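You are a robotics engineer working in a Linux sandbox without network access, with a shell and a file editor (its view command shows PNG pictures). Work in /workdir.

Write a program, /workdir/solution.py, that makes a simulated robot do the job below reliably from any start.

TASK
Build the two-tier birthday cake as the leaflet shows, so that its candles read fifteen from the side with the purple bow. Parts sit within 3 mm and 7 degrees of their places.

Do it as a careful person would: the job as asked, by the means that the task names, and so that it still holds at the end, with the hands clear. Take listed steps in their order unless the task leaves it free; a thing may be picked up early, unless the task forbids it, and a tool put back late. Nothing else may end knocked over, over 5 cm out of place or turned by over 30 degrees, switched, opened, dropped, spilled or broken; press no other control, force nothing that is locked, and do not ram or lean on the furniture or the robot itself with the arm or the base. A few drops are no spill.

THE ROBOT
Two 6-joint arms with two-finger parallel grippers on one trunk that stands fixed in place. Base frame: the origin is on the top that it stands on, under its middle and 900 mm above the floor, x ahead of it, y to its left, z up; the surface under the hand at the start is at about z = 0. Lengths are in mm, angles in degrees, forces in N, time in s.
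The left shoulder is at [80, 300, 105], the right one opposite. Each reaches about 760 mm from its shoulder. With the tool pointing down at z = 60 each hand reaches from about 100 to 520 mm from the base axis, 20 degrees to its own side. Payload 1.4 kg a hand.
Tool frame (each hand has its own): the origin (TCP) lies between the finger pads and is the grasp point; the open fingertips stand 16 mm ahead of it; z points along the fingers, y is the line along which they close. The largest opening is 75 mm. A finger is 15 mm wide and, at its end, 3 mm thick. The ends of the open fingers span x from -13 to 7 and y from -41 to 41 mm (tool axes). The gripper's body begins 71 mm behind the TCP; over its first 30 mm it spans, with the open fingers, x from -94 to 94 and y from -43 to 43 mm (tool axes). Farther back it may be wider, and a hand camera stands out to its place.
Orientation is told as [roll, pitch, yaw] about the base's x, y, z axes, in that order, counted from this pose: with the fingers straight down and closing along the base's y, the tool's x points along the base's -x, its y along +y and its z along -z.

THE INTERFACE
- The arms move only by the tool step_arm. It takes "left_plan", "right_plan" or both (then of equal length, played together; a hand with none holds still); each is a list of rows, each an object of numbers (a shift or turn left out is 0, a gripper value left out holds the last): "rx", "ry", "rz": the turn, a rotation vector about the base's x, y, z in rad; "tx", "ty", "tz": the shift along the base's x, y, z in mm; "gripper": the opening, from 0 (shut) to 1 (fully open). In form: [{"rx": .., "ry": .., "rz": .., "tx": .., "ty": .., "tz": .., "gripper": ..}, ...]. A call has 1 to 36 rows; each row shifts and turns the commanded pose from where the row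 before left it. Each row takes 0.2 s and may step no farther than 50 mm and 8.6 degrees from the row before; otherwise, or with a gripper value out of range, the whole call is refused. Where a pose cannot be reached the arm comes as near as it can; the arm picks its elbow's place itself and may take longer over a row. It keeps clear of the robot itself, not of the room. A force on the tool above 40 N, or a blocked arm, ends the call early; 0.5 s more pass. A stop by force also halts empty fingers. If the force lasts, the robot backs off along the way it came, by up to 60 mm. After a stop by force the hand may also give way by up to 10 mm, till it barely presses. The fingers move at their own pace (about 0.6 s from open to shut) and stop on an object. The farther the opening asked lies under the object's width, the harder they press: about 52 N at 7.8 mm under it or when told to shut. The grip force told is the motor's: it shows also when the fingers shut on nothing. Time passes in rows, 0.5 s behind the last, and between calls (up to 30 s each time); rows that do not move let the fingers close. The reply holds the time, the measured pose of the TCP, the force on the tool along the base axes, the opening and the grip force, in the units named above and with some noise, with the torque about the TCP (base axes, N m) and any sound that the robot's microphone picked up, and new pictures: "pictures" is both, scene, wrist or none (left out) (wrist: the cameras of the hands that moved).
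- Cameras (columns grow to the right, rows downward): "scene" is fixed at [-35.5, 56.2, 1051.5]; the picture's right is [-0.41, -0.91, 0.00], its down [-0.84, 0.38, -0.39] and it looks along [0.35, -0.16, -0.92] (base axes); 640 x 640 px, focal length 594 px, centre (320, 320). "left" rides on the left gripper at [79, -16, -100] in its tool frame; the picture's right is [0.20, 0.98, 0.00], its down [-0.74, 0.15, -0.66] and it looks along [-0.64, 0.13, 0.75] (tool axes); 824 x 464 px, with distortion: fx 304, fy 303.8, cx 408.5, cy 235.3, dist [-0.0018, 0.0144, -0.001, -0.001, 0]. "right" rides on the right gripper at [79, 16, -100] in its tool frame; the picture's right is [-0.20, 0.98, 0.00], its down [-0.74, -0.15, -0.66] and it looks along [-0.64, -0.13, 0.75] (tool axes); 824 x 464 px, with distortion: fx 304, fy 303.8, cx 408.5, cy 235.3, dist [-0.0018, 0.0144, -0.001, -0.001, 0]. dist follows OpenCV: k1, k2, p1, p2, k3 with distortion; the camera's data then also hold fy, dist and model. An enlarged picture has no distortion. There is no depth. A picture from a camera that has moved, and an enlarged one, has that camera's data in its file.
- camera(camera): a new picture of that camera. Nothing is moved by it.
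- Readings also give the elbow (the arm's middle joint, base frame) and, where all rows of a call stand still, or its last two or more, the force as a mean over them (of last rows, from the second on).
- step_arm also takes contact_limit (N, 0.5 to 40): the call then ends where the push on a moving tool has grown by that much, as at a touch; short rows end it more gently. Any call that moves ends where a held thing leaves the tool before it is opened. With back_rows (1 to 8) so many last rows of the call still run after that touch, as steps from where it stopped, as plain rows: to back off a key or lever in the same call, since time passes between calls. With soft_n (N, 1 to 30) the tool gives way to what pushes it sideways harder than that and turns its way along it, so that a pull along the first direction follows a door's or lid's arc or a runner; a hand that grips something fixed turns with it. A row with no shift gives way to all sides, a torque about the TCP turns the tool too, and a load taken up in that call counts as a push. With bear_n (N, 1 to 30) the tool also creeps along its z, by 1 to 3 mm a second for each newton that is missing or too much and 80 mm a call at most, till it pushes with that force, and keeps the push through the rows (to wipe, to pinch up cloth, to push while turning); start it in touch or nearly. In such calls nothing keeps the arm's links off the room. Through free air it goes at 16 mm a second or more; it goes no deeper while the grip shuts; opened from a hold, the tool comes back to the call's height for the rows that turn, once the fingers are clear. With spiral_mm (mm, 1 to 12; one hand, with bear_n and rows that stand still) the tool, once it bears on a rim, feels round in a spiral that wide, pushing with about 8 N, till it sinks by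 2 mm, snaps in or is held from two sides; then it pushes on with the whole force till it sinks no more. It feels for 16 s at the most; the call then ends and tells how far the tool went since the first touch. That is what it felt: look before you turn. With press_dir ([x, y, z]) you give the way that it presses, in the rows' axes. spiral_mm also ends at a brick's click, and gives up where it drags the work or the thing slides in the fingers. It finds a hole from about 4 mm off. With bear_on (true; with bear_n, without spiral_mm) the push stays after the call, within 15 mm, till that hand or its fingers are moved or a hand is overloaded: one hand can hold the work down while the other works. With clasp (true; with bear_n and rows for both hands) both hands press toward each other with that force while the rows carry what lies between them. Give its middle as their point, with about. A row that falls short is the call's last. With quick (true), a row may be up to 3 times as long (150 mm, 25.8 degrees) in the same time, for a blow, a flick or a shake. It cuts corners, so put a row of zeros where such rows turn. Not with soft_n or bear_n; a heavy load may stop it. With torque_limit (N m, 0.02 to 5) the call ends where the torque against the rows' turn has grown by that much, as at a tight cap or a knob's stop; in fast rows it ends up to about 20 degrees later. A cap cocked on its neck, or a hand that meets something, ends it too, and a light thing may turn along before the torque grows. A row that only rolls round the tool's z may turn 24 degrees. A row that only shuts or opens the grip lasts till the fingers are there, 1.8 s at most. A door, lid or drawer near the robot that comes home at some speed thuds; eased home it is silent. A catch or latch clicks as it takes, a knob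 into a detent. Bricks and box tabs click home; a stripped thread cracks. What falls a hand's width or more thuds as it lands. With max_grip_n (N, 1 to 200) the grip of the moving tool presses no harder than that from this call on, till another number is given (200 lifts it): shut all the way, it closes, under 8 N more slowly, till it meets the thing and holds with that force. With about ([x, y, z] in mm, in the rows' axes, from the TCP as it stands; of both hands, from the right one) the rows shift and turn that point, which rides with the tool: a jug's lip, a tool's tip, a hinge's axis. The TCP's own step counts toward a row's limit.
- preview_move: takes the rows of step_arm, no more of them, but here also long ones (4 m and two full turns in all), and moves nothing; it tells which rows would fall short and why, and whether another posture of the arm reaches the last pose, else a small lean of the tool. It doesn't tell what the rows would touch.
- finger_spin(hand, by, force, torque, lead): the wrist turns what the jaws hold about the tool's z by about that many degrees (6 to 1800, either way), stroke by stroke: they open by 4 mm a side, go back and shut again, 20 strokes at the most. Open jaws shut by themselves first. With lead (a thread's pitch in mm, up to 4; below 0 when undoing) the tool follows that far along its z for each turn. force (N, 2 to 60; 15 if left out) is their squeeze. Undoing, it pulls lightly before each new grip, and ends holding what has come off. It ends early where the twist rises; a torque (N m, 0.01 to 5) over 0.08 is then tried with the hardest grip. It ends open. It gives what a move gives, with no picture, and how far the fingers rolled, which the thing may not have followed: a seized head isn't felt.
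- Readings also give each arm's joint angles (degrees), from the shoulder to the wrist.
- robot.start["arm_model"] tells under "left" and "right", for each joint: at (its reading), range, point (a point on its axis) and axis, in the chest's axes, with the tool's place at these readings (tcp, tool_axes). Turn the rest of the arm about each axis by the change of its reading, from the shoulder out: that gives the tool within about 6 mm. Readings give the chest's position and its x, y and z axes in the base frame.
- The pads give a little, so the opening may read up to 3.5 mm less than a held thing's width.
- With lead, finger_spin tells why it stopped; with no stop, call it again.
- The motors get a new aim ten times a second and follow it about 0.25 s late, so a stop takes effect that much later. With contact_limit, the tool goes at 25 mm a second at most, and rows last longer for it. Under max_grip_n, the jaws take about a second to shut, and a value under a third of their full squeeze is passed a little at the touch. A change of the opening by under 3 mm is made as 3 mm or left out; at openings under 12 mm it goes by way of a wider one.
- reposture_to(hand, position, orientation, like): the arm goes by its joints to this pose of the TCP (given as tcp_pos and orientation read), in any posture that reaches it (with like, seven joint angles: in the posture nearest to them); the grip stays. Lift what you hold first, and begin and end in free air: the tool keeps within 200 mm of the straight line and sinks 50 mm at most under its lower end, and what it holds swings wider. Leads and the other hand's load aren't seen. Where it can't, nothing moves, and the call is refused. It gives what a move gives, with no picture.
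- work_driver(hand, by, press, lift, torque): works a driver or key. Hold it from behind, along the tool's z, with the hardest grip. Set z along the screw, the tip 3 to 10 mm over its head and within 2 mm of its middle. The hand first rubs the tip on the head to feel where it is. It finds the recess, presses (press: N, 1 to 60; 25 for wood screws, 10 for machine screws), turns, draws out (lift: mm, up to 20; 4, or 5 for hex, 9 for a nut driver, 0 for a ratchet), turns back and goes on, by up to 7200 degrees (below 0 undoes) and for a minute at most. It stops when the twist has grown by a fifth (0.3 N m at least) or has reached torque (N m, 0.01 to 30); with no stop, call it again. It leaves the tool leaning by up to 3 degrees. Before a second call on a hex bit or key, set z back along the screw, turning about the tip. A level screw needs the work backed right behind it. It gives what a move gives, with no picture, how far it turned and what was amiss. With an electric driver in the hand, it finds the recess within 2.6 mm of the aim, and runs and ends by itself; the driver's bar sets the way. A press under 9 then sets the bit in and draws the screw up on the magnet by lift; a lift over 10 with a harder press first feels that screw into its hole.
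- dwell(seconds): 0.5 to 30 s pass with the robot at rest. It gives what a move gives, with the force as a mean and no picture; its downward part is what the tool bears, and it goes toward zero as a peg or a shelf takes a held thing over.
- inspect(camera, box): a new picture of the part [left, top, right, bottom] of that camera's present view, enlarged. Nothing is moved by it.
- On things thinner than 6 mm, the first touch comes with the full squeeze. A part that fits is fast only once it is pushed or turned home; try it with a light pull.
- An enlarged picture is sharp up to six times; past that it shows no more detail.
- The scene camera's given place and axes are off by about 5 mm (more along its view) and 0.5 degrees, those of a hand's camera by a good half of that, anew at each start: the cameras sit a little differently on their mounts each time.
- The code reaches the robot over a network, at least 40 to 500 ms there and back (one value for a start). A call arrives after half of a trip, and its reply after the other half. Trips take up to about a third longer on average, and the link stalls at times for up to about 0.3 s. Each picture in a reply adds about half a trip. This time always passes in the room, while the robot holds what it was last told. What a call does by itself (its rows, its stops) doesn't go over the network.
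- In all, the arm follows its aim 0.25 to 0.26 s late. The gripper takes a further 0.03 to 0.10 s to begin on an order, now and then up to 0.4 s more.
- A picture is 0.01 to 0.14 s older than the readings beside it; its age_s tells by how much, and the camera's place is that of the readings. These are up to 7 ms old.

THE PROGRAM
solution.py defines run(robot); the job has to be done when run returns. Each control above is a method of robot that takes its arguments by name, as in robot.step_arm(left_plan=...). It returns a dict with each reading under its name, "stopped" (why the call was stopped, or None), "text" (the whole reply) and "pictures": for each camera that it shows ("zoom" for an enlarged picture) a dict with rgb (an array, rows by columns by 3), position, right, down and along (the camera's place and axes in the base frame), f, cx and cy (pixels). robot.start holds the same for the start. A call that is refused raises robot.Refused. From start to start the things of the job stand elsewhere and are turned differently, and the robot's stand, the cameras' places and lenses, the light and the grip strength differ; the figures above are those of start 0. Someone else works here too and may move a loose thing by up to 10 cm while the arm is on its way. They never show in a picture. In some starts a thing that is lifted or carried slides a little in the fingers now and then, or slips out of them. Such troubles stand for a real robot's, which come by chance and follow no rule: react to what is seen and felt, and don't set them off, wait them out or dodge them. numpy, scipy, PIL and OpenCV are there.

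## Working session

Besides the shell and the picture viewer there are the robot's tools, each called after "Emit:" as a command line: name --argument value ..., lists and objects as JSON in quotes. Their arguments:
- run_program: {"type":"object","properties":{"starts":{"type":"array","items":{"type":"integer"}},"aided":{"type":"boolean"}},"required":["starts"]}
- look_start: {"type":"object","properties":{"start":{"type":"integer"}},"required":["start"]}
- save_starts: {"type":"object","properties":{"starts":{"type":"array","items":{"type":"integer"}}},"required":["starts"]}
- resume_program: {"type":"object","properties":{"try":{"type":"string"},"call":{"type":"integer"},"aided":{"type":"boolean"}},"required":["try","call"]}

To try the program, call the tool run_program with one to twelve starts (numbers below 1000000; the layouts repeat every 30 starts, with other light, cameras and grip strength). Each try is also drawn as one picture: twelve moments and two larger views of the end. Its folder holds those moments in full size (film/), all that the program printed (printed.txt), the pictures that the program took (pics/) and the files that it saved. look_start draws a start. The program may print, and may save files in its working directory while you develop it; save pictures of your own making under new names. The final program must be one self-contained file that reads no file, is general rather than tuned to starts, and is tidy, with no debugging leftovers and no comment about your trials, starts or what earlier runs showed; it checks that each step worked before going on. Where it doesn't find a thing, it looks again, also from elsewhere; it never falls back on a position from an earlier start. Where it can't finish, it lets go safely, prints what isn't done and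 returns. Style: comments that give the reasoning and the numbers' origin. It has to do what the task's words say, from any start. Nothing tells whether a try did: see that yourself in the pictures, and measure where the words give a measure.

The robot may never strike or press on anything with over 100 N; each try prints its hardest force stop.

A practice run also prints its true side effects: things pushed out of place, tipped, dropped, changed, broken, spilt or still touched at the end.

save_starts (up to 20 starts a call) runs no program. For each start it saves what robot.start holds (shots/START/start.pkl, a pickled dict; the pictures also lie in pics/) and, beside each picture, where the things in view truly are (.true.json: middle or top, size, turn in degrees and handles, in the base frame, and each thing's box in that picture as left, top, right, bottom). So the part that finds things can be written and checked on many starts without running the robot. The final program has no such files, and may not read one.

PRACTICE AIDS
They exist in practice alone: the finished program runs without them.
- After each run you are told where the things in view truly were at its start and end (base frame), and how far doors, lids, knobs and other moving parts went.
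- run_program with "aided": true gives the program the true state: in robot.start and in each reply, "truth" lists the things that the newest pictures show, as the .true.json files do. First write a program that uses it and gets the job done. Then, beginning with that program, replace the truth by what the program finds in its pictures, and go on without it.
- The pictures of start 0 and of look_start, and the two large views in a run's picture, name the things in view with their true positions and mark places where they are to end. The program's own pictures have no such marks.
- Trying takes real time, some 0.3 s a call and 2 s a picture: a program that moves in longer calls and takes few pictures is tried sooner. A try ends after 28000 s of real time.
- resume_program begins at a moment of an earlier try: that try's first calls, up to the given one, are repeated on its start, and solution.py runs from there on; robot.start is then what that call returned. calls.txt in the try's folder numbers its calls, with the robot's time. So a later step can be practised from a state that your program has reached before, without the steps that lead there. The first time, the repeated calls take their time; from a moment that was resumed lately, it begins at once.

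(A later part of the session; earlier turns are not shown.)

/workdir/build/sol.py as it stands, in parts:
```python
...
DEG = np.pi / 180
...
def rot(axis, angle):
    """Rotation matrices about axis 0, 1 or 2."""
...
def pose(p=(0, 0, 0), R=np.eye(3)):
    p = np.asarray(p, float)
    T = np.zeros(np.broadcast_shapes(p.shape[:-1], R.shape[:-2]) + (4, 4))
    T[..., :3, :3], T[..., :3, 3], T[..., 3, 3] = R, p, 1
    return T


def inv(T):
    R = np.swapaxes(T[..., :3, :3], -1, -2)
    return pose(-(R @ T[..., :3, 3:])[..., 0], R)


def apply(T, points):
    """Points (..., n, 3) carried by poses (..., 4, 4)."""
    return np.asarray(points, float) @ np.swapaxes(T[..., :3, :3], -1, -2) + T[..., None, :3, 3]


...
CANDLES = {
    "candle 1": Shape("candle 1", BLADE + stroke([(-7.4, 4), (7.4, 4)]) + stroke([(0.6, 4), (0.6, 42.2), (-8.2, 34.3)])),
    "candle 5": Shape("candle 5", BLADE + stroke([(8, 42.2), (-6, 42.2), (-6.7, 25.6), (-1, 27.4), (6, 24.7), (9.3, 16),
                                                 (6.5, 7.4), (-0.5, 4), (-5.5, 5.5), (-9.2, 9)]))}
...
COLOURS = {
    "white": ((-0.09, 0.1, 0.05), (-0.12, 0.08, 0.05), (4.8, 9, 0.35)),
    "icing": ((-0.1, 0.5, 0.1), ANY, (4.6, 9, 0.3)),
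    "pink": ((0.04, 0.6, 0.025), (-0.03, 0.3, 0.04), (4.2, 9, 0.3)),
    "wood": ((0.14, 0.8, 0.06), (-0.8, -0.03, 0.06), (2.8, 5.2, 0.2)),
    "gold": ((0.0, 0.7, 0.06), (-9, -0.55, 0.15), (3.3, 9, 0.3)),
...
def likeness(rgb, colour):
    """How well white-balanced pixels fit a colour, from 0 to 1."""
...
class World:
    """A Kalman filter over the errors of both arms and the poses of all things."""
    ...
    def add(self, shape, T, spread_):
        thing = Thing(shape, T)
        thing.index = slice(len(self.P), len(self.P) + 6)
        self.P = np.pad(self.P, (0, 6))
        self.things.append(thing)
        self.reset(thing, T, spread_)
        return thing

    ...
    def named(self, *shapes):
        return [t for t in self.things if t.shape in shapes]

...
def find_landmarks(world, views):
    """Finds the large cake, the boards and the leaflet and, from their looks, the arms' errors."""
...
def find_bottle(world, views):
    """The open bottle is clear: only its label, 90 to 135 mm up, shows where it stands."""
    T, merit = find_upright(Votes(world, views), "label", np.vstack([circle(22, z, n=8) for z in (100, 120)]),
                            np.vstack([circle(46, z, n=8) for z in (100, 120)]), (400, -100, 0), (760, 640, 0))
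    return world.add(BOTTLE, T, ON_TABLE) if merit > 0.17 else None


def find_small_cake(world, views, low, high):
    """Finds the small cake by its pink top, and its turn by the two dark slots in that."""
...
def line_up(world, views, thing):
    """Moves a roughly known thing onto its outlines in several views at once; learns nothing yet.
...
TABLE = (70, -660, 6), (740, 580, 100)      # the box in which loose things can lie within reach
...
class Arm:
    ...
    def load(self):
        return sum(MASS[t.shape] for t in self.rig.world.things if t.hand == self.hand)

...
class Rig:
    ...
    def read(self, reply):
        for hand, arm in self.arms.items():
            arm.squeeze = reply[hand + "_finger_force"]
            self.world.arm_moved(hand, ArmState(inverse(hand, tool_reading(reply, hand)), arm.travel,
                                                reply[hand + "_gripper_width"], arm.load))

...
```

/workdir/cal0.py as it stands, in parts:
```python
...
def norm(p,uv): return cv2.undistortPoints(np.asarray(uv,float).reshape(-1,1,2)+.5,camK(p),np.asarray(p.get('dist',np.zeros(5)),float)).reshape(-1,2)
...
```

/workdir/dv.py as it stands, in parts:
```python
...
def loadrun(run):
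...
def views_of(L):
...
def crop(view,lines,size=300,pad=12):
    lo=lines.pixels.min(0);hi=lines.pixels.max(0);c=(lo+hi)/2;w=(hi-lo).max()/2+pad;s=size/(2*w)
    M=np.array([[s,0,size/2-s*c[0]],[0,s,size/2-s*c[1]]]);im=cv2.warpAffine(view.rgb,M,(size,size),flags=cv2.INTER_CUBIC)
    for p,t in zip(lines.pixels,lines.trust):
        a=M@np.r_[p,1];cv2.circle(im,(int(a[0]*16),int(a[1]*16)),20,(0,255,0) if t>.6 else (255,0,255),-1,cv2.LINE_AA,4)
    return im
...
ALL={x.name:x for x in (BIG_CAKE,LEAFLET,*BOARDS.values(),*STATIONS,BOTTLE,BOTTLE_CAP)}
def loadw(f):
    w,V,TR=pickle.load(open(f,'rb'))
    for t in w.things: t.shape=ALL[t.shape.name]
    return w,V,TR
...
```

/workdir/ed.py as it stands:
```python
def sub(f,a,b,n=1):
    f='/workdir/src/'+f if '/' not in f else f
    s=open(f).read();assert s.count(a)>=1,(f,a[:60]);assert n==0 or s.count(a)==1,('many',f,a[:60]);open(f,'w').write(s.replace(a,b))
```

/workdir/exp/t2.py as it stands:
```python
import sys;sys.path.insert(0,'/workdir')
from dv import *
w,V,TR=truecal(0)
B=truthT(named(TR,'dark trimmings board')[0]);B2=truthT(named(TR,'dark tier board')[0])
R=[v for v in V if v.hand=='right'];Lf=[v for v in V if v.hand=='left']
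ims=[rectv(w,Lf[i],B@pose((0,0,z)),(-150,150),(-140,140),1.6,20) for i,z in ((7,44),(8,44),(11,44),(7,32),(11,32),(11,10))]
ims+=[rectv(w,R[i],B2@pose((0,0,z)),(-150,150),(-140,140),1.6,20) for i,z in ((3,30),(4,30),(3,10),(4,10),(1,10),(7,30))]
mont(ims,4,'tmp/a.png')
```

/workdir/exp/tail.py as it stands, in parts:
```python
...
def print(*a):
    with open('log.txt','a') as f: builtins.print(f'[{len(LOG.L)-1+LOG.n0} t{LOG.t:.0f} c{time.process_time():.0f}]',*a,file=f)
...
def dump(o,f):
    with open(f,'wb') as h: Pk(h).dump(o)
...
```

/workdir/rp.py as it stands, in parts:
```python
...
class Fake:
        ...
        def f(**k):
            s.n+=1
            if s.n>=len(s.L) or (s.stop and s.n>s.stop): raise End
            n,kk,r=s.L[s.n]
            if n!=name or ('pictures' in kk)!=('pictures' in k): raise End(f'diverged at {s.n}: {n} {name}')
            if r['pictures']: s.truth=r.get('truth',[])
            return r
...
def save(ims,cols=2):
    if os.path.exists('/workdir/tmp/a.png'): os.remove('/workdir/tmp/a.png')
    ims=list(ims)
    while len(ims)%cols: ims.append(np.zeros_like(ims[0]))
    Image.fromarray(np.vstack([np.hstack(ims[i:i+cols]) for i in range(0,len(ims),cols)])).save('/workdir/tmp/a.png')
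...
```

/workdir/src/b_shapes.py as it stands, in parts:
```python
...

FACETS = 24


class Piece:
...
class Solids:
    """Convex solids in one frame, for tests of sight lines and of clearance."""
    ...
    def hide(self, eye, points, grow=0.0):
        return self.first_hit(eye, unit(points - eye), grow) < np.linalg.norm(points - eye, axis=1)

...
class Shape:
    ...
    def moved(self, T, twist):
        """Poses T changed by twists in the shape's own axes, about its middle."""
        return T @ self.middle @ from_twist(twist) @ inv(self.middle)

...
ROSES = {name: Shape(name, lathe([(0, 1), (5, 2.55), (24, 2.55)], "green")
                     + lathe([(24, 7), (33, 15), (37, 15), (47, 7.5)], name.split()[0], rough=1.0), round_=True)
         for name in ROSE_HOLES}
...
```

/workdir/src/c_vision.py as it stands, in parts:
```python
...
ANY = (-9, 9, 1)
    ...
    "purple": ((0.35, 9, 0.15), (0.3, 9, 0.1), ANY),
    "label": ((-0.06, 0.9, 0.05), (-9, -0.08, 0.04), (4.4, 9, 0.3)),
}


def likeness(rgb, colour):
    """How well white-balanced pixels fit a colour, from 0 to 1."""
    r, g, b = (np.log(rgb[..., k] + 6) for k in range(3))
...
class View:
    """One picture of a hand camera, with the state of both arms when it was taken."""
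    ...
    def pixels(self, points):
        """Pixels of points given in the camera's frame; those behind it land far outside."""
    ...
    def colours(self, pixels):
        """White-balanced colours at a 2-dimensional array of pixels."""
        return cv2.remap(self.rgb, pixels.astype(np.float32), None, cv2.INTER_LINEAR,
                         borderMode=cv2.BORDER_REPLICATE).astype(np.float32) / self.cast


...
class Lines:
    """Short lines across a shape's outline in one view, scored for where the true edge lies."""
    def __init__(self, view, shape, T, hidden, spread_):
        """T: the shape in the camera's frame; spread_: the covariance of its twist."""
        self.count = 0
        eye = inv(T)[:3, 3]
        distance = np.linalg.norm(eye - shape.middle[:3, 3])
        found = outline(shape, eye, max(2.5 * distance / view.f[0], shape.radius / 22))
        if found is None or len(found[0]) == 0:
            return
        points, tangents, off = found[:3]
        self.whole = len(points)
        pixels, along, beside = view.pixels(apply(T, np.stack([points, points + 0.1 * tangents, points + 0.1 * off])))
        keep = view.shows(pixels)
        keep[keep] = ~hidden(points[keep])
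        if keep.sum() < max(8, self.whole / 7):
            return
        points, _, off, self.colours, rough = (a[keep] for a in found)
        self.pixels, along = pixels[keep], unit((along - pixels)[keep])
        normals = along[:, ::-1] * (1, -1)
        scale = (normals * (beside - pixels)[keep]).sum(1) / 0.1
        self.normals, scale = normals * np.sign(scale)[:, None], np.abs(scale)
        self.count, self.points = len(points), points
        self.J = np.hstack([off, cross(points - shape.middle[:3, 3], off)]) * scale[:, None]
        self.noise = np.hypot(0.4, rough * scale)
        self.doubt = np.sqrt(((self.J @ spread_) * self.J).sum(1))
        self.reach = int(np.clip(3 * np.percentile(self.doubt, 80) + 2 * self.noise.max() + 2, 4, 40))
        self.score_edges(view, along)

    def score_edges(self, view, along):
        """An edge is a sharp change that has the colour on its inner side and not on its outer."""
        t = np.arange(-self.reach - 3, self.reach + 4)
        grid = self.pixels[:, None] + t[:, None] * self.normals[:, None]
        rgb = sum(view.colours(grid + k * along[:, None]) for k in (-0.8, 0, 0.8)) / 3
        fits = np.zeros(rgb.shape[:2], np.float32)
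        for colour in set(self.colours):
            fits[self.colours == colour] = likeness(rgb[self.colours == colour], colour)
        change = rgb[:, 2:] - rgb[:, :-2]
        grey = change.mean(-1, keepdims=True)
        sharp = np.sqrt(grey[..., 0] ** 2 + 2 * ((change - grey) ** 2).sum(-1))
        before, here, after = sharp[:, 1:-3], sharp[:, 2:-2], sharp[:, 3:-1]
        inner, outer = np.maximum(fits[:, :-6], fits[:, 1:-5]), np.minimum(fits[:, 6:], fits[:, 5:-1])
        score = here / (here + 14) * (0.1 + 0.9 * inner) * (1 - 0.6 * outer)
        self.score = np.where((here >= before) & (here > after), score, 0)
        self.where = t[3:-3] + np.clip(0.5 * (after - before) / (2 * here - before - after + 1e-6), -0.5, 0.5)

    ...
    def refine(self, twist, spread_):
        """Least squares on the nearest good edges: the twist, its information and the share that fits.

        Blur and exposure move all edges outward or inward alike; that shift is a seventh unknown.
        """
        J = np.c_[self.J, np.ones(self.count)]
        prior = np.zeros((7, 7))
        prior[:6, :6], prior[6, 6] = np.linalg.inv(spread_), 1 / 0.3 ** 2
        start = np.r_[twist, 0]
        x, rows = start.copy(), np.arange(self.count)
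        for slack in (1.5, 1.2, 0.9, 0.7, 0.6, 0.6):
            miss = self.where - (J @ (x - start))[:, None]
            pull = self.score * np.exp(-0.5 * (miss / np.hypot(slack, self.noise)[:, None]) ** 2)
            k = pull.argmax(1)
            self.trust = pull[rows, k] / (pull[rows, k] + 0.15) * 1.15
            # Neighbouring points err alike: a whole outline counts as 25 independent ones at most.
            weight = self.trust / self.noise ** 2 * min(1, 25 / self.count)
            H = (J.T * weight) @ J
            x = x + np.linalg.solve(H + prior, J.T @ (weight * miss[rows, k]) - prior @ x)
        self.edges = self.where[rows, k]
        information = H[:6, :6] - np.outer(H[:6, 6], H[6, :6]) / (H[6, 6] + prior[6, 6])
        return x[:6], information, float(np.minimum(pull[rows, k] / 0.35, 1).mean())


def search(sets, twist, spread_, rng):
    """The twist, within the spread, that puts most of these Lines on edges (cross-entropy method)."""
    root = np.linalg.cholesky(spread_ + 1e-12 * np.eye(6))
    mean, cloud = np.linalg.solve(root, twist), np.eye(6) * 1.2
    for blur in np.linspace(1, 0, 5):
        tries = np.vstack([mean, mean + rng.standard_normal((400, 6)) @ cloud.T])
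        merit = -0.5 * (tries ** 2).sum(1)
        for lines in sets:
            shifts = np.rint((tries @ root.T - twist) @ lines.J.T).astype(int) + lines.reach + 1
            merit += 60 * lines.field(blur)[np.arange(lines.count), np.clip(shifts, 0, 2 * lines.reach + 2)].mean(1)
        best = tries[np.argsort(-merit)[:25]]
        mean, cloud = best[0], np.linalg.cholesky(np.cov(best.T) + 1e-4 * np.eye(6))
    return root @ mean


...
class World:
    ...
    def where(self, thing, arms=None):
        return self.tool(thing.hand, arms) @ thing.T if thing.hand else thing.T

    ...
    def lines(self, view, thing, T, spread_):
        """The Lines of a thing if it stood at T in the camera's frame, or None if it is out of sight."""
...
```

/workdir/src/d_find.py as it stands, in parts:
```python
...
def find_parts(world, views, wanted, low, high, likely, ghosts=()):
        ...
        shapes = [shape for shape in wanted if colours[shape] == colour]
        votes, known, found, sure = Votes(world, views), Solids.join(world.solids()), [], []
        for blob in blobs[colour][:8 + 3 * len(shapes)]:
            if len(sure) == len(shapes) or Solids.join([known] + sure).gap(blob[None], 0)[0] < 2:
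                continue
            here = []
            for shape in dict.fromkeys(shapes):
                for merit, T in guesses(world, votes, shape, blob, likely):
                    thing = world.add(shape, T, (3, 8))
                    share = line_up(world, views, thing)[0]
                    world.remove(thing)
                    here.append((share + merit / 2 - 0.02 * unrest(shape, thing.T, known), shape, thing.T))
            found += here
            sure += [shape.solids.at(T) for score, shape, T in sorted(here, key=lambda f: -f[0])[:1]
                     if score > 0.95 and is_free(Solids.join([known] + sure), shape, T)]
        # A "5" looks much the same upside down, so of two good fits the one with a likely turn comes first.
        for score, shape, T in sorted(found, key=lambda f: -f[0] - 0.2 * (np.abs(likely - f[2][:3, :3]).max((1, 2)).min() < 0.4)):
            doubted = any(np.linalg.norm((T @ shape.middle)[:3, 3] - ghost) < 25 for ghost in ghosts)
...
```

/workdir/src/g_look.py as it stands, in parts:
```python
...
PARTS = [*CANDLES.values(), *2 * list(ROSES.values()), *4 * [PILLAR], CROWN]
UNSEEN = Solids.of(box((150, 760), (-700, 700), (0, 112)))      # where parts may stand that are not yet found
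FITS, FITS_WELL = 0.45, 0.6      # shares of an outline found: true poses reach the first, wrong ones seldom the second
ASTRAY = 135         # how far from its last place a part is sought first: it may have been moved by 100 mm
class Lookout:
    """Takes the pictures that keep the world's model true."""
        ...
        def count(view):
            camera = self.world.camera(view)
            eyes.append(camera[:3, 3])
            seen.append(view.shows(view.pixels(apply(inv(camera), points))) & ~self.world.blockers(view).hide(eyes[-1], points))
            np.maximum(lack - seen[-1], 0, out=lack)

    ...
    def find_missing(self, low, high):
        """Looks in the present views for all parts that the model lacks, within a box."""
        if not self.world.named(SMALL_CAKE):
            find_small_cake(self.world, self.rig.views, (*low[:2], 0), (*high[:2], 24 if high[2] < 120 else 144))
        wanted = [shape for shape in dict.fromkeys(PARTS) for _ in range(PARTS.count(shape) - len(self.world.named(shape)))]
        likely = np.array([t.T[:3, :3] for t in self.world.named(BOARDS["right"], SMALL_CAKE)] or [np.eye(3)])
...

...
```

```bash
cd /workdir; python3 - <<'E'
from ed import sub
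sub('c_vision.py','''        self.noise = np.hypot(0.4, rough * scale)
''','''        self.noise = np.hypot(0.4, rough * scale)
        # Each colour counts alike, unless it has few points: only a rose's thin stem tells how it lies.
        self.worth = 1 / np.maximum((self.colours[:, None] == self.colours).sum(1), 16)
        self.worth /= self.worth.sum()
        # Neighbouring points err alike: a whole outline counts as 25 independent ones, a ragged one as 4.
        self.novelty = np.minimum(1, self.worth * np.where(rough == RAGGED, 4, 25))
''')
sub('c_vision.py','''            # Neighbouring points err alike: a whole outline counts as 25 independent ones at most.
            weight = self.trust / self.noise ** 2 * min(1, 25 / self.count)
''','''            weight = self.trust * self.novelty / self.noise ** 2
''')
sub('c_vision.py','float(np.minimum(pull[rows, k] / 0.35, 1).mean())','float(np.minimum(pull[rows, k] / 0.35, 1) @ self.worth)')
sub('c_vision.py','np.clip(shifts, 0, 2 * lines.reach + 2)].mean(1)','np.clip(shifts, 0, 2 * lines.reach + 2)] @ lines.worth')
sub('b_shapes.py','name.split()[0], rough=1.0), round_=True)','name.split()[0], rough=RAGGED), round_=True)')
sub('b_shapes.py','FACETS = 24\n','FACETS = 24\nRAGGED = 1.0         # by so many mm a rose\'s petals stand off its round model\n')
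E
cat > tmp/ev.py <<'E'
import sys;sys.path.insert(0,'/workdir')
from dv import *
D=[d for f in sorted(glob.glob('/workdir/tmp/ds_017*.pkl')) for d in pickle.load(open(f,'rb'))]
def view(d):
    rgb=np.zeros((464,824,3),np.uint8);h,w=d['rgb'].shape[:2];rgb[d['lo'][1]:d['lo'][1]+h,d['lo'][0]:d['lo'][0]+w]=d['rgb']
    v=View(d['hand'],dict(d['pic'],rgb=rgb),None);v.cast=d['cast'];return v
rng=np.random.default_rng(0)
def fit(d,v,T,spread_):
    sh=ALL[d['name']];bl=Solids(*d['bl']);cam=d['cam'];twist=np.zeros(6);small=np.diag([.3**2]*3+[(.2*DEG)**2]*3)
    for turn in range(4):
        TT=sh.moved(T,twist);l=Lines(v,sh,TT,lambda p:bl.hide(cam[:3,3],apply(cam@TT,p),.7),spread_ if turn==0 else small)
        if not l.count: return None
        b=twist
        if turn==0 and l.reach>5: twist=search([l],twist,spread_,rng);continue
        twist,l.information,l.share=l.refine(twist,spread_)
        if np.abs(l.J@(twist-b)).max()<1: break
    l.T=sh.moved(T,twist);return l
def good(d): return np.linalg.norm(d['err'])<3.5 and abs(d['tilt'][0]-d['tilt'][1])<5
def ends(d,v,T): return v.pixels(apply(T,[(0,0,0),(0,0,94 if d['name']=='pillar' else 40)]))
def evaluate(names,step=1):
    R=[];W=[];conv=[];r2=np.random.default_rng(1)
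    for d in [d for d in D if d['name'] in names and good(d)][::step]:
        v=view(d);sh=ALL[d['name']];l=fit(d,v,d['fit'],np.diag(np.r_[[.7]*3,[1.5*DEG]*2,1e-5]**2))
        if l is None: continue
        R.append(l.share);sp=np.r_[2,2,2,5*DEG,5*DEG,1e-5];mm=np.linalg.norm(d['fit'][:3,3])/304
        for k in (1,3,4):
            m=fit(d,v,sh.moved(d['fit'],r2.standard_normal(6)*sp*k),np.diag(sp**2))
            if m is None: continue
            e=np.linalg.norm(ends(d,v,m.T)-ends(d,v,l.T),axis=1).max()*mm
            if k==1: conv.append(e<3)
            if e>6: W.append(m.share)
    R,W=np.array(R),np.array(W)
    print(names,len(R),'right',np.percentile(R,[1,5,10,25,50]).round(2),len(W),'wrong',np.percentile(W,[50,75,90,95,99]).round(2),'conv %.2f'%np.mean(conv),'auc %.3f'%(R[:,None]>W).mean(),flush=True)
if __name__=='__main__':
    evaluate(['pillar'],2);evaluate(['red rose'],2);evaluate(['yellow rose'],2)
E
time SRC=src_bak_1430 python3 tmp/ev.py; python3 tmp/ev.py
```

```text
['pillar'] 241 right [0.44 0.53 0.57 0.63 0.71] 456 wrong [0.28 0.39 0.55 0.62 0.75] conv 0.78 auc 0.965
['red rose'] 104 right [0.65 0.73 0.84 0.9  0.94] 160 wrong [0.45 0.8  0.94 0.97 0.99] conv 0.77 auc 0.886
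['yellow rose'] 118 right [0.47 0.55 0.66 0.79 0.89] 192 wrong [0.48 0.67 0.9  0.94 0.97] conv 0.72 auc 0.872
['pillar'] 241 right [0.44 0.53 0.57 0.63 0.71] 456 wrong [0.28 0.39 0.55 0.62 0.75] conv 0.78 auc 0.965
['red rose'] 104 right [0.47 0.71 0.79 0.88 0.93] 170 wrong [0.34 0.62 0.86 0.94 0.98] conv 0.66 auc 0.922
['yellow rose'] 118 right [0.39 0.53 0.6  0.76 0.87] 196 wrong [0.36 0.57 0.79 0.86 0.94] conv 0.65 auc 0.917
real	0m28.060s
user	0m27.771s
sys	0m0.264s
```

```bash
cd /workdir; cat > tmp/ev2.py <<'E'
import sys;sys.path.insert(0,'/workdir/tmp')
from ev import *
def mk(inner_c,floor,k,outer_w=.6,outer_c='white'):
    def score_edges(self, view, along):
        t = np.arange(-self.reach - 3, self.reach + 4)
        grid = self.pixels[:, None] + t[:, None] * self.normals[:, None]
        rgb = sum(view.colours(grid + j * along[:, None]) for j in (-0.8, 0, 0.8)) / 3
        fi=likeness(rgb,inner_c);fo=likeness(rgb,outer_c)
        change = rgb[:, 2:] - rgb[:, :-2];grey = change.mean(-1, keepdims=True)
        sharp = np.sqrt(grey[..., 0] ** 2 + 2 * ((change - grey) ** 2).sum(-1))
        before, here, after = sharp[:, 1:-3], sharp[:, 2:-2], sharp[:, 3:-1]
        inner, outer = np.maximum(fi[:, :-6], fi[:, 1:-5]), np.minimum(fo[:, 6:], fo[:, 5:-1])
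        score = here / (here + k) * (floor + (1-floor) * inner) * (1 - outer_w * outer)
        self.score = np.where((here >= before) & (here > after), score, 0)
        self.where = t[3:-3] + np.clip(0.5 * (after - before) / (2 * here - before - after + 1e-6), -0.5, 0.5)
    Lines.score_edges=score_edges
COLOURS['a']=((-0.09, 0.1, 0.05), (-0.12, 0.08, 0.05), (4.55, 9, 0.7))
COLOURS['b']=((-0.09, 0.18, 0.06), (-0.14, 0.1, 0.05), (4.55, 9, 0.7))
COLOURS['c']=((-0.09, 0.18, 0.06), (-0.14, 0.1, 0.05), (4.2, 9, 0.9))
V=[('a',.1,14),('b',.1,14),('c',.1,14),('b',.1,14,.6,'b'),('c',.1,14,.6,'c'),('c',.1,14,.3),('c',.1,22,.3),('c',.1,22,.6,'b')]
for a in V[int(sys.argv[1])::2]:
    mk(*a);print(a,end=' ');evaluate(['pillar'],2)
E
python3 tmp/ev2.py 0 > tmp/o0 & python3 tmp/ev2.py 1 > tmp/o1; wait; cat tmp/o0 tmp/o1
```

```text
('a', 0.1, 14) ['pillar'] 241 right [0.48 0.56 0.61 0.66 0.74] 456 wrong [0.29 0.4  0.59 0.64 0.75] conv 0.80 auc 0.970
('c', 0.1, 14) ['pillar'] 241 right [0.64 0.73 0.76 0.8  0.85] 433 wrong [0.36 0.46 0.62 0.7  0.85] conv 0.85 auc 0.984
('c', 0.1, 14, 0.6, 'c') ['pillar'] 241 right [0.54 0.6  0.64 0.69 0.75] 443 wrong [0.3  0.39 0.53 0.61 0.75] conv 0.82 auc 0.981
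('c', 0.1, 22, 0.3) ['pillar'] 241 right [0.68 0.75 0.76 0.81 0.86] 440 wrong [0.36 0.46 0.63 0.7  0.86] conv 0.86 auc 0.986
('b', 0.1, 14) ['pillar'] 241 right [0.59 0.68 0.72 0.76 0.82] 434 wrong [0.34 0.44 0.61 0.67 0.81] conv 0.85 auc 0.983
('b', 0.1, 14, 0.6, 'b') ['pillar'] 241 right [0.46 0.58 0.61 0.66 0.73] 449 wrong [0.29 0.38 0.51 0.61 0.7 ] conv 0.81 auc 0.980
('c', 0.1, 14, 0.3) ['pillar'] 241 right [0.72 0.78 0.8  0.85 0.9 ] 444 wrong [0.43 0.52 0.67 0.72 0.89] conv 0.85 auc 0.987
('c', 0.1, 22, 0.6, 'b') ['pillar'] 241 right [0.49 0.56 0.58 0.64 0.71] 444 wrong [0.27 0.36 0.51 0.6  0.75] conv 0.86 auc 0.976
```

```bash
cd /workdir; python3 - <<'E'
from ed import sub
sub('c_vision.py','''    "label": ((-0.06, 0.9, 0.05), (-9, -0.08, 0.04), (4.4, 9, 0.3)),
}
''','''    "label": ((-0.06, 0.9, 0.05), (-9, -0.08, 0.04), (4.4, 9, 0.3)),
    # In the gripper's shade, and lit by the pink cake, white cannot be told from the steel table.
    # That is no help in finding a thing, but it does for the inner side of an edge.
    "shaded white": ((-0.09, 0.18, 0.06), (-0.14, 0.1, 0.05), (4.2, 9, 0.9)),
}
''')
sub('c_vision.py','''        fits = np.zeros(rgb.shape[:2], np.float32)
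        for colour in set(self.colours):
            fits[self.colours == colour] = likeness(rgb[self.colours == colour], colour)
''','''        fits, may_fit = np.zeros((2, *rgb.shape[:2]), np.float32)
        for colour in set(self.colours):
            which, shaded = self.colours == colour, f"shaded {colour}"
            fits[which] = likeness(rgb[which], colour)
            may_fit[which] = likeness(rgb[which], shaded) if shaded in COLOURS else fits[which]
''')
sub('c_vision.py','np.maximum(fits[:, :-6], fits[:, 1:-5])','np.maximum(may_fit[:, :-6], may_fit[:, 1:-5])')
E
cat > tmp/ev3.py <<'E'
import sys;sys.path.insert(0,'/workdir/tmp')
from ev import *
R=[]
for d in D:
    if 'rose' in d['name'] and good(d):
        v=view(d);l=fit(d,v,d['fit'],np.diag(np.r_[[.7]*3,[1.5*DEG]*2,1e-5]**2))
        if l is not None: R.append((l.share,len(R),crop(v,l,200,10),d))
R.sort(key=lambda r:r[0]);print([(round(r[0],2),r[3]['run'][-2:],r[3]['n']) for r in R[:32]])
ims=[r[2] for r in R[:32]];Image.fromarray(np.vstack([np.hstack(ims[i:i+8]) for i in range(0,32,8)])).save('/workdir/tmp/a.png')
E
python3 tmp/ev3.py
```

```text
[(0.31, '84', 266), (0.33, '94', 510), (0.35, '85', 713), (0.42, '87', 239), (0.45, '87', 376), (0.46, '90', 296), (0.46, '87', 227), (0.47, '86', 449), (0.5, '93', 278), (0.5, '93', 237), (0.5, '87', 230), (0.5, '91', 290), (0.51, '84', 256), (0.52, '94', 443), (0.53, '91', 259), (0.53, '94', 446), (0.53, '84', 286), (0.53, '95', 457), (0.54, '89', 222), (0.56, '85', 631), (0.56, '95', 454), (0.56, '93', 240), (0.57, '93', 286), (0.57, '93', 404), (0.57, '94', 216), (0.58, '88', 331), (0.59, '93', 431), (0.6, '93', 473), (0.61, '84', 260), (0.62, '88', 411), (0.62, '85', 628), (0.62, '89', 219)]
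```

View /workdir/tmp/a.png

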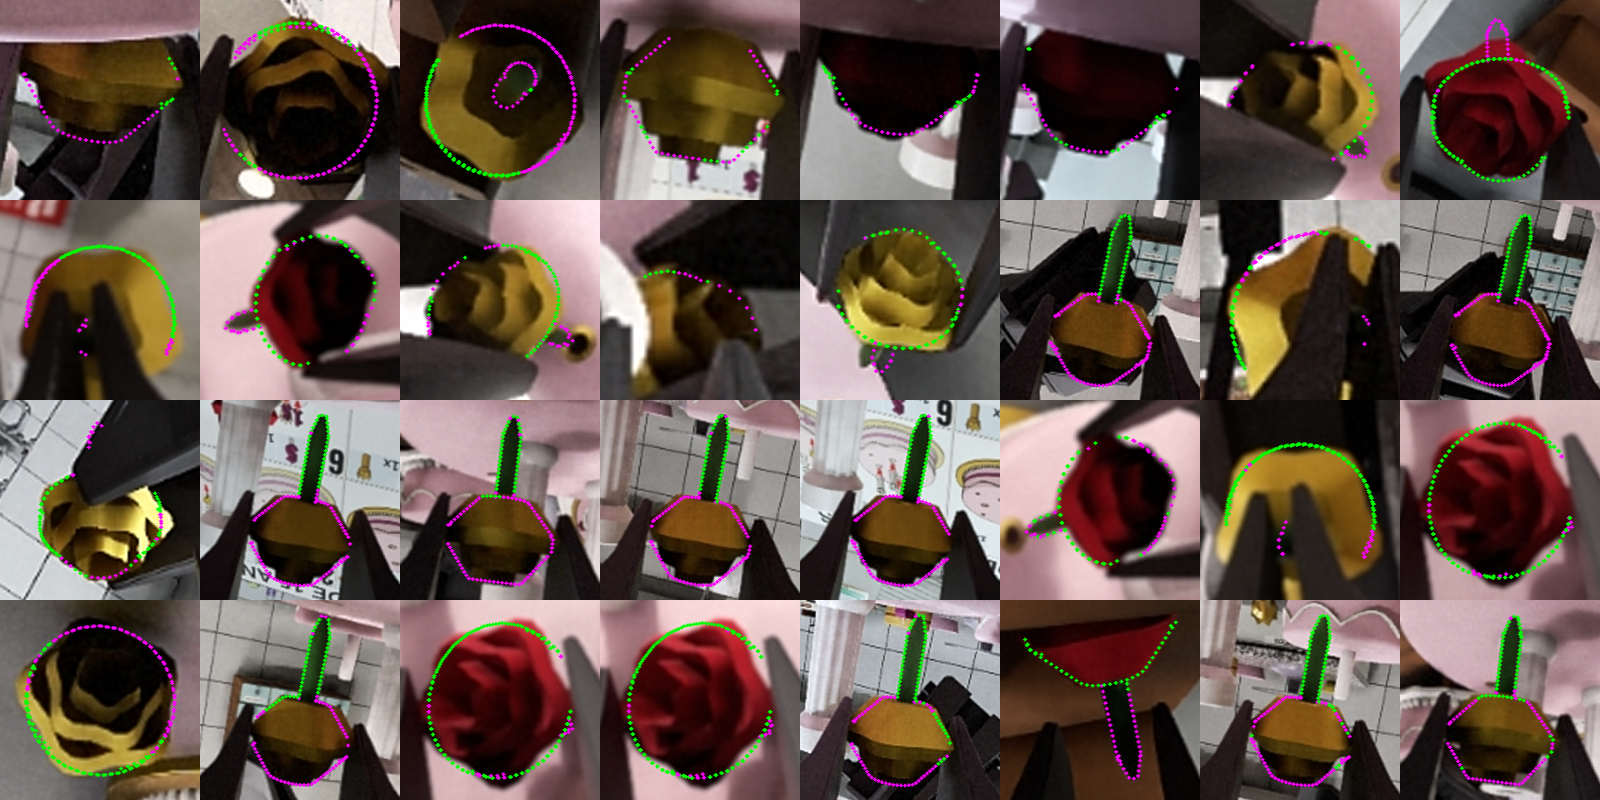

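```bash
cd /workdir; python3 - <<'E'
from ed import sub
sub('c_vision.py','''    # In the gripper's shade, and lit by the pink cake, white cannot be told from the steel table.
    # That is no help in finding a thing, but it does for the inner side of an edge.
    "shaded white": ((-0.09, 0.18, 0.06), (-0.14, 0.1, 0.05), (4.2, 9, 0.9)),
''','''    # In the gripper's shade, and lit by the pink cake, white looks like steel and yellow like wood.
    # Such ranges are no help in finding a thing, but they do for the inner side of an edge.
    "shaded white": ((-0.09, 0.18, 0.06), (-0.14, 0.1, 0.05), (4.2, 9, 0.9)),
    "shaded gold": ((0.0, 0.9, 0.08), (-9, -0.35, 0.2), (2.8, 9, 0.6)),
    "shaded yellow": ((-0.08, 0.7, 0.1), (-9, -0.3, 0.2), (2.8, 9, 0.8)),
    "shaded red": ((0.4, 9, 0.4), (-0.3, 0.7, 0.15), ANY),
    "shaded green": ((-9, -0.05, 0.15), (-9, -0.05, 0.15), (2.4, 9, 0.8)),
    "shaded purple": ((0.2, 9, 0.2), (0.15, 9, 0.15), ANY),
''')
E
python3 tmp/ev.py; cat tmp/t2.py | head -40; ls tmp/*.py | tr '\n' ' '; cat surv.py
```

```text
['pillar'] 241 right [0.64 0.73 0.76 0.8  0.84] 437 wrong [0.36 0.48 0.64 0.71 0.82] conv 0.86 auc 0.983
['red rose'] 104 right [0.8  0.85 0.87 0.92 0.95] 171 wrong [0.44 0.69 0.87 0.94 0.98] conv 0.67 auc 0.948
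['yellow rose'] 118 right [0.66 0.78 0.83 0.9  0.96] 189 wrong [0.43 0.65 0.87 0.92 0.97] conv 0.66 auc 0.948
from rp import *
LOG=None
def worlds():
    for s in SURV:
        w,V,TR=loadw(f'tmp/p{s}.pkl');yield s,w
    for f in sorted(glob.glob('runs/014_*/job.pkl')):
        yield int(f.split('start')[1].split('/')[0]),Un(open(f,'rb')).load().world
if __name__=='__main__':
  for s,w in worlds():
    w.shunned={h:[] for h in HANDS}
    sm=w.named(SMALL_CAKE)[0];big=w.named(BIG_CAKE)[0];seat=big.T@pose((0,0,134));t=time.time()
    for p,(x,y) in zip(w.named(PILLAR),PILLAR_HOLES): p.T=big.T@pose((x,y,48))
    p=plan_pick(w,[sm],seat)
    print(s,big.T[:2,3].round(),round(np.arctan2(big.T[1,0],big.T[0,0])/DEG),p.hand,'%.1f'%p.cost,None if p.hand is None else round(np.arccos(-p.grip[2,2])/DEG),None if p.hand is None else p.grip[:3,3].round(),p.at is not None,'%.0fs'%(time.time()-t))
tmp/e1.py tmp/ev.py tmp/ev2.py tmp/ev3.py tmp/f1.py tmp/gs.py tmp/gx.py tmp/h1.py tmp/mkds.py tmp/nr.py tmp/nr2.py tmp/nr3.py tmp/nrh.py tmp/rv.py tmp/t1.py tmp/t2.py tmp/t3.py tmp/v1.py tmp/w1.py tmp/w2.py tmp/w3.py tmp/w4.py tmp/w5.py tmp/w6.py from kin0 import *
np.set_printoptions(linewidth=200,suppress=True)
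rng=np.random.default_rng(3)
def safe(h,q):
    H=hull(h,q);H=np.concatenate([H,(fk(h,q)[0]+fk(h,q)[1]@np.array([-44,0,-166.]))[...,None,:]],-2)
    need=np.where(H[...,0]>520,310,np.where(H[...,0]>440,230,190))
    return (H[...,2]>need).all(-1)&(np.hypot(H[...,0]+20,H[...,1]).min(-1)>130)&(H[...,0].min(-1)>20)&((H[...,1]*SG[h]).min(-1)>-60)
def cover(h,q,X):
    p,R=fk(h,q);c=p+R@CAMP[h];w=X[None]-c[:,None];v=np.einsum('nji,nkj->nki',R@CAMR[h],w);d=np.linalg.norm(w,axis=2)
    u=v[...,0]/v[...,2]*304+408;vv=v[...,1]/v[...,2]*304+235
    ok=(v[...,2]>0)&(u>25)&(u<800)&(vv>15)&(vv<445)&(vv<175+np.maximum(abs(u-408)-35,0)*1.1)
    el=-w[...,2]/d
    return ok*np.clip((el-.5)/.35,0,1)*np.clip(400/d,0,1),c
for h,N,reg in (("left",11,(120,720,-60,540)),("right",8,(80,420,-640,-80))):
    q=rng.uniform(LO+7*D,HI-7*D,(300000,6));q[:,0]*=.42;q=q[q[:,3]>.5];q=q[safe(h,q)][:6000]
    g=np.stack(np.meshgrid(np.linspace(*reg[:2],13),np.linspace(*reg[2:],13),[20]),-1).reshape(-1,3)
    g=g[np.linalg.norm(g[:,:2]-BASE[h][:2],axis=1)>110]
    ck=np.stack(np.meshgrid([190,270,350],[-200,-110,-20,70],[80]),-1).reshape(-1,3)
    X=np.r_[g,ck];wt=np.r_[np.ones(len(g)),np.ones(len(ck))*5]
    C,c=cover(h,q,X);sel=list(rng.choice(len(q),N))
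    for it in range(5):
        for k in range(N):
            o=[s for i,s in enumerate(sel) if i!=k];S=C[o].sum(0)
            sc=((1-np.exp(-(S+C)/1.8))*wt).sum(1)
            sc-=sum(6*np.exp(-np.linalg.norm(c-c[s],axis=1)**2/100**2)+1.2*np.exp(-((q[:,5]-q[s,5])/.6)**2)+.8*np.exp(-((q[:,4]-q[s,4])/.4)**2) for s in o)
            sel[k]=sc.argmax()
    import itertools
    home=np.array([0,-10,75,75,0,0])*D;Q=np.r_[[home],q[sel]];M=np.abs((Q[:,None]-Q[None])*[1.5,1.5,1.5,1,1,1]).max(-1)
    for i in range(len(Q)):
        for j in range(len(Q)): M[i,j]+=9*(not safe(h,Q[i]+(Q[j]-Q[i])*np.linspace(0,1,25)[:,None]).all())
    cost=lambda p:M[0,p[0]]+M[p[-1],0]+sum(M[a,b] for a,b in zip(p,p[1:]));best=list(range(1,N+1))
    for it in range(60000):
        i,j=sorted(rng.integers(0,N+1,2));p=best[:i]+best[i:j][::-1]+best[j:]
        if cost(p)<cost(best)+rng.exponential(.5*(1-it/60000)): best=p
    print(h,M[0,best[0]]+M[best[-1],0]+sum(M[a,b] for a,b in zip(best,best[1:])),np.round(Q[list(best)]/D).astype(int).tolist());print(np.round(c[sel][np.array(best)-1]).astype(int).tolist())
    n=(C[sel]>.15).sum(0);print(np.bincount(n[:len(g)]),n[len(g):])
```

```bash
cd /workdir; sed -i 's/^FITS, FITS_WELL = 0.45, 0.6 /FITS, FITS_WELL = 0.55, 0.68 /' src/g_look.py; cat > tmp/fe.py <<'E'
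# finder on recorded surveys: python3 tmp/fe.py RUN...
import sys;sys.path.insert(0,'/workdir')
from rp import *
NAMES={'pillar':'white cake pillar','red rose':'red rose pick','yellow rose':'yellow rose pick','crown':'gold crown topper','candle 1':'purple one candle','candle 5':'purple five candle','small cake':'small pink cake'}
for run in sys.argv[1:]:
    L=loadrun(run);cks=sorted(int(f.split('ck')[-1][:-4]) for f in glob.glob(f'/workdir/runs/{run}/ck*.pkl'))
    V,TR=views_of(L[:cks[0]+1] if cks else L);del L
    w=World(V[0].arms);w.arms=V[-1].arms;t0=time.time();cake=find_landmarks(w,V)
    class R: world=w;views=V
    e=Lookout(R);e.cake=cake;find_bottle(w,V);find_small_cake(w,V,(100,-620,0),(520,200,24));e.find_missing(*TABLE)
    out=[];n=collections.Counter();sc=collections.defaultdict(list)
    off=np.median([(t.T@t.shape.middle)[:3,3]-min(named(TR,NAMES[t.shape.name]),key=lambda x:np.linalg.norm((t.T@t.shape.middle)[:3,3]-x['centre']))['centre'] for t in w.things if t.shape.name in NAMES],axis=0)
    for t in w.things:
        if t.shape.name in NAMES:
            c=(t.T@t.shape.middle)[:3,3]-off;x=min(named(TR,NAMES[t.shape.name]),key=lambda x:np.linalg.norm(c-x['centre']));err=c-x['centre'];tl=np.degrees(np.arccos(min(1,t.T[2,2])));n[t.shape.name]+=1
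            s=getattr(t,'score',0)
            if np.linalg.norm(err)>4 or abs(tl-x['tilt'])>10: out.append(f"{t.shape.name} s{s:.2f} e{err.round()} t{tl:.0f}/{x['tilt']}")
            else: sc[t.shape.name[:3]].append(s)
    miss=[(s.name,PARTS.count(s)-n[s.name]) for s in dict.fromkeys(PARTS) if PARTS.count(s)>n[s.name]]
    print(run[4:],len(w.things),'off',off.round(1),'sm' if n['small cake'] else 'NOSMALL',{k:round(float(min(v)),2) for k,v in sc.items() if k!='sma'},'MISS',miss,'BAD',out,f'{time.time()-t0:.0f}s',flush=True)
E
python3 -c "import dv"; time (ls -d runs/017_start* | xargs -n1 basename | xargs -P2 -n6 python3 tmp/fe.py 2>&1 | tail -30)
```

```text
start90 17 off [-0.2  0.1 -0.4] sm {'can': 1.22, 'yel': 1.08, 'red': 1.16, 'pil': 1.05, 'cro': 0.96} MISS [] BAD ['candle 5 s1.05 e[-2. -0. 10.] t5/0'] 23s
start84 17 off [ 0.2 -0.4 -0.5] sm {'can': 1.01, 'yel': 1.01, 'red': 0.95, 'pil': 1.08, 'cro': 1.11} MISS [] BAD ['red rose s0.65 e[ -3.   4. -15.] t50/139', 'pillar s0.80 e[-2.  0. 17.] t2/0'] 36s
start91 16 off [0.7 0.3 0.4] sm {'can': 1.22, 'yel': 0.96, 'red': 1.18, 'pil': 1.02, 'cro': 1.03} MISS [('red rose', 1)] BAD ['yellow rose s0.75 e[ 2. 14.  4.] t75/4'] 26s
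start85 17 off [-0.9 -0.3 -0. ] sm {'can': 1.22, 'yel': 1.18, 'red': 1.16, 'pil': 1.02} MISS [] BAD ['candle 5 s0.98 e[-1. -8. 13.] t17/0', 'red rose s0.67 e[-7.  5. 14.] t147/65', 'crown s0.97 e[-0. -4. -0.] t76/83'] 24s
start92 17 off [-0.2  0.9 -0.3] sm {'can': 1.19, 'yel': 1.17, 'pil': 1.08, 'cro': 0.99} MISS [] BAD ['yellow rose s1.00 e[-3. -0. -1.] t124/137', 'red rose s0.98 e[-2. -1. -4.] t130/137', 'red rose s0.70 e[-6.  1. 14.] t149/65'] 27s
start86 17 off [ 0.1  1.2 -0.6] sm {'can': 1.15, 'yel': 0.97, 'red': 0.89, 'pil': 1.1, 'cro': 1.04} MISS [] BAD ['red rose s0.66 e[ 4.  7. -9.] t115/180'] 28s
start93 17 off [-0.4 -0.  -0.2] sm {'can': 1.17, 'yel': 1.11, 'red': 1.14, 'pil': 1.04, 'cro': 0.93} MISS [] BAD [] 35s
start87 17 off [ 0.3 -0.2 -0.8] sm {'can': 1.13, 'yel': 1.18, 'red': 1.06, 'pil': 1.1} MISS [] BAD ['pillar s1.05 e[-0. -0.  5.] t0/0', 'crown s0.96 e[-2. -2. -4.] t88/92'] 30s
start94 17 off [ 0.1 -0.8 -0.6] sm {'can': 1.19, 'yel': 1.23, 'red': 1.11, 'pil': 1.07, 'cro': 0.99} MISS [] BAD ['yellow rose s0.63 e[-5. -8. 11.] t106/48', 'red rose s0.86 e[ 2.  3. -1.] t28/10'] 21s
start88 17 off [ 0.2 -0.5  0.2] sm {'can': 1.14, 'yel': 1.14, 'red': 1.18, 'pil': 0.98, 'cro': 1.02} MISS [] BAD [] 30s
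start95 17 off [ 0.3 -0.7  0.1] sm {'can': 1.18, 'yel': 1.17, 'red': 1.17, 'pil': 1.03, 'cro': 0.83} MISS [] BAD ['candle 5 s1.13 e[ 0. -1. 18.] t176/0'] 29s
start89 17 off [-0.1 -0.3 -0.6] sm {'can': 1.18, 'yel': 1.05, 'red': 1.05, 'pil': 1.04, 'cro': 1.1} MISS [] BAD ['red rose s0.97 e[-2. -0.  3.] t104/90'] 23s
real	3m21.901s
user	6m17.580s
sys	0m4.587s
```

```bash
cd /workdir; python3 - <<'E'
s=open('tmp/fe.py').read()
a=s.index("    L=loadrun");b=s.index("    out=[]")
s=s[:a]+'''    f=f'/workdir/tmp/fe_{run}.pkl'
    if not os.path.exists(f):
        L=loadrun(run);cks=sorted(int(f.split('ck')[-1][:-4]) for f in glob.glob(f'/workdir/runs/{run}/ck*.pkl'))
        V,TR=views_of(L[:cks[0]+1] if cks else L);del L
        w=World(V[0].arms);w.arms=V[-1].arms;cake=find_landmarks(w,V);find_bottle(w,V);find_small_cake(w,V,(100,-620,0),(520,200,24))
        pickle.dump((w,V,TR),open(f,'wb'))
    w,V,TR=loadw(f);t0=time.time()
    for t in w.things: t.looks=t.shape
    class R: world=w;views=V
    e=Lookout(R);e.cake=w.things[0];e.find_missing(*TABLE)
'''+s[b:]
open('tmp/fe.py','w').write(s)
from ed import sub
sub('d_find.py','''                    thing = world.add(shape, T, (3, 8))
''','''                    # The colours tell least about where a part lies along its own axis.
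                    thing = world.add(shape, T, (3, 3, 7, 8, 8, 8))
''')
E
python3 -c "import dv"; time (ls -d runs/017_start* | xargs -n1 basename | xargs -P2 -n6 python3 tmp/fe.py 2>&1 | sort | sed 's/off \[[^]]*\]//')
```

```text
start84 17  sm {'can': 1.2, 'yel': 1.02, 'red': 0.94, 'pil': 1.08, 'cro': 1.09} MISS [] BAD ['candle 5 s0.93 e[-1. -0. -1.] t21/0', 'red rose s0.65 e[ -3.   5. -14.] t53/139', 'pillar s1.01 e[ 0. -0.  9.] t3/0'] 20s
start85 17  sm {'can': 1.19, 'yel': 1.19, 'red': 1.17, 'pil': 1.05, 'cro': 1.0} MISS [] BAD ['candle 5 s1.00 e[-1. -9.  2.] t23/0', 'red rose s0.62 e[-9.  4. 15.] t154/65'] 16s
start86 17  sm {'can': 1.16, 'yel': 1.01, 'pil': 1.1, 'cro': 1.04} MISS [] BAD ['red rose s0.87 e[1. 5. 0.] t60/65', 'red rose s0.74 e[ 2. -1.  1.] t164/180'] 15s
start87 17  sm {'can': 1.14, 'yel': 1.18, 'red': 1.08, 'pil': 1.07, 'cro': 0.96} MISS [] BAD ['yellow rose s1.17 e[2. 3. 1.] t64/65'] 15s
start88 17  sm {'can': 1.15, 'yel': 1.14, 'red': 1.18, 'pil': 0.97, 'cro': 0.99} MISS [] BAD ['pillar s1.10 e[-0. -0.  5.] t2/0'] 15s
start89 17  sm {'can': 1.18, 'yel': 1.03, 'red': 1.05, 'pil': 1.06, 'cro': 1.09} MISS [] BAD ['red rose s0.97 e[-2. -0.  5.] t116/90'] 17s
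start90 17  sm {'can': 1.22, 'yel': 1.08, 'red': 1.1, 'pil': 1.06, 'cro': 0.94} MISS [] BAD ['candle 5 s1.05 e[-2. -0.  2.] t19/0'] 16s
start91 16  sm {'can': 1.21, 'yel': 0.96, 'red': 1.19, 'pil': 1.06, 'cro': 1.02} MISS [('red rose', 1)] BAD ['yellow rose s0.76 e[ 2. 13.  5.] t73/4'] 18s
start92 17  sm {'can': 1.18, 'yel': 1.08, 'pil': 1.08, 'cro': 0.99} MISS [] BAD ['red rose s0.98 e[-2. -1. -5.] t132/137', 'red rose s0.71 e[-5.  2. 15.] t148/65'] 14s
start93 17  sm {'can': 1.17, 'yel': 1.11, 'red': 1.16, 'pil': 1.04, 'cro': 0.93} MISS [] BAD [] 21s
start94 17  sm {'can': 1.19, 'yel': 1.23, 'red': 1.11, 'pil': 1.07, 'cro': 0.98} MISS [] BAD ['yellow rose s0.64 e[-5. -8. 12.] t100/48', 'red rose s0.82 e[ 1.  4. -0.] t32/10'] 14s
start95 17  sm {'can': 1.19, 'yel': 1.21, 'red': 1.17, 'pil': 1.04, 'cro': 0.88} MISS [] BAD ['candle 5 s1.13 e[-0. -0. 19.] t173/0', 'yellow rose s1.14 e[ 0.  0. -3.] t80/90'] 18s
real	2m37.450s
user	5m5.854s
sys	0m3.259s
```

```bash
cd /workdir; cat > tmp/c5.py <<'E'
import sys;sys.path.insert(0,'/workdir')
from rp import *
rows=[]
for s in (84,85,90,95):
    w,V,TR=loadw(f'/workdir/tmp/fe_017_start{s}.pkl')
    for t in w.things: t.looks=t.shape
    sh=CANDLES['candle 5'];x=named(TR,'purple five candle')[0];T=pose(x['centre'],rot(2,(x['yaw']-90)*DEG))@inv(sh.middle)
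    t=w.add(sh,T,(1,2));share,fits=line_up(w,V,t);print(s,x['centre'],x['yaw'],'share %.2f'%share,[(round(l.share,2),l.count,l.whole) for _,l in fits],(t.T@sh.middle)[:3,3])
    ims=[crop(v,l,260,14) for v,l in fits];rows.append(np.hstack(ims+[np.zeros_like(ims[0])]*(6-len(ims))))
Image.fromarray(np.vstack(rows)).save('/workdir/tmp/a.png')
E
python3 tmp/c5.py
```

```text
84 [180.0, -469.0, 44.0] -83.0 share 0.88 [(0.98, 56, 61), (1.0, 63, 63), (0.98, 43, 46), (0.99, 32, 39)] [ 179.24 -470.18   43.34]
85 [190.0, -418.0, 44.0] -92.0 share 0.90 [(1.0, 59, 64), (0.92, 69, 72), (0.99, 73, 77), (0.99, 55, 60), (1.0, 47, 49), (0.97, 39, 57)] [ 189.54 -417.66   43.35]
90 [190.0, -396.0, 44.0] -91.0 share 0.88 [(1.0, 55, 62), (0.92, 61, 63), (0.95, 58, 60), (0.96, 43, 48), (0.87, 49, 51), (1.0, 26, 64)] [ 189.15 -395.85   43.55]
95 [180.0, -460.0, 44.0] -95.0 share 0.88 [(0.99, 53, 59), (1.0, 66, 66), (0.92, 55, 61), (1.0, 42, 46), (0.93, 54, 57)] [ 180.07 -460.32   43.23]
```

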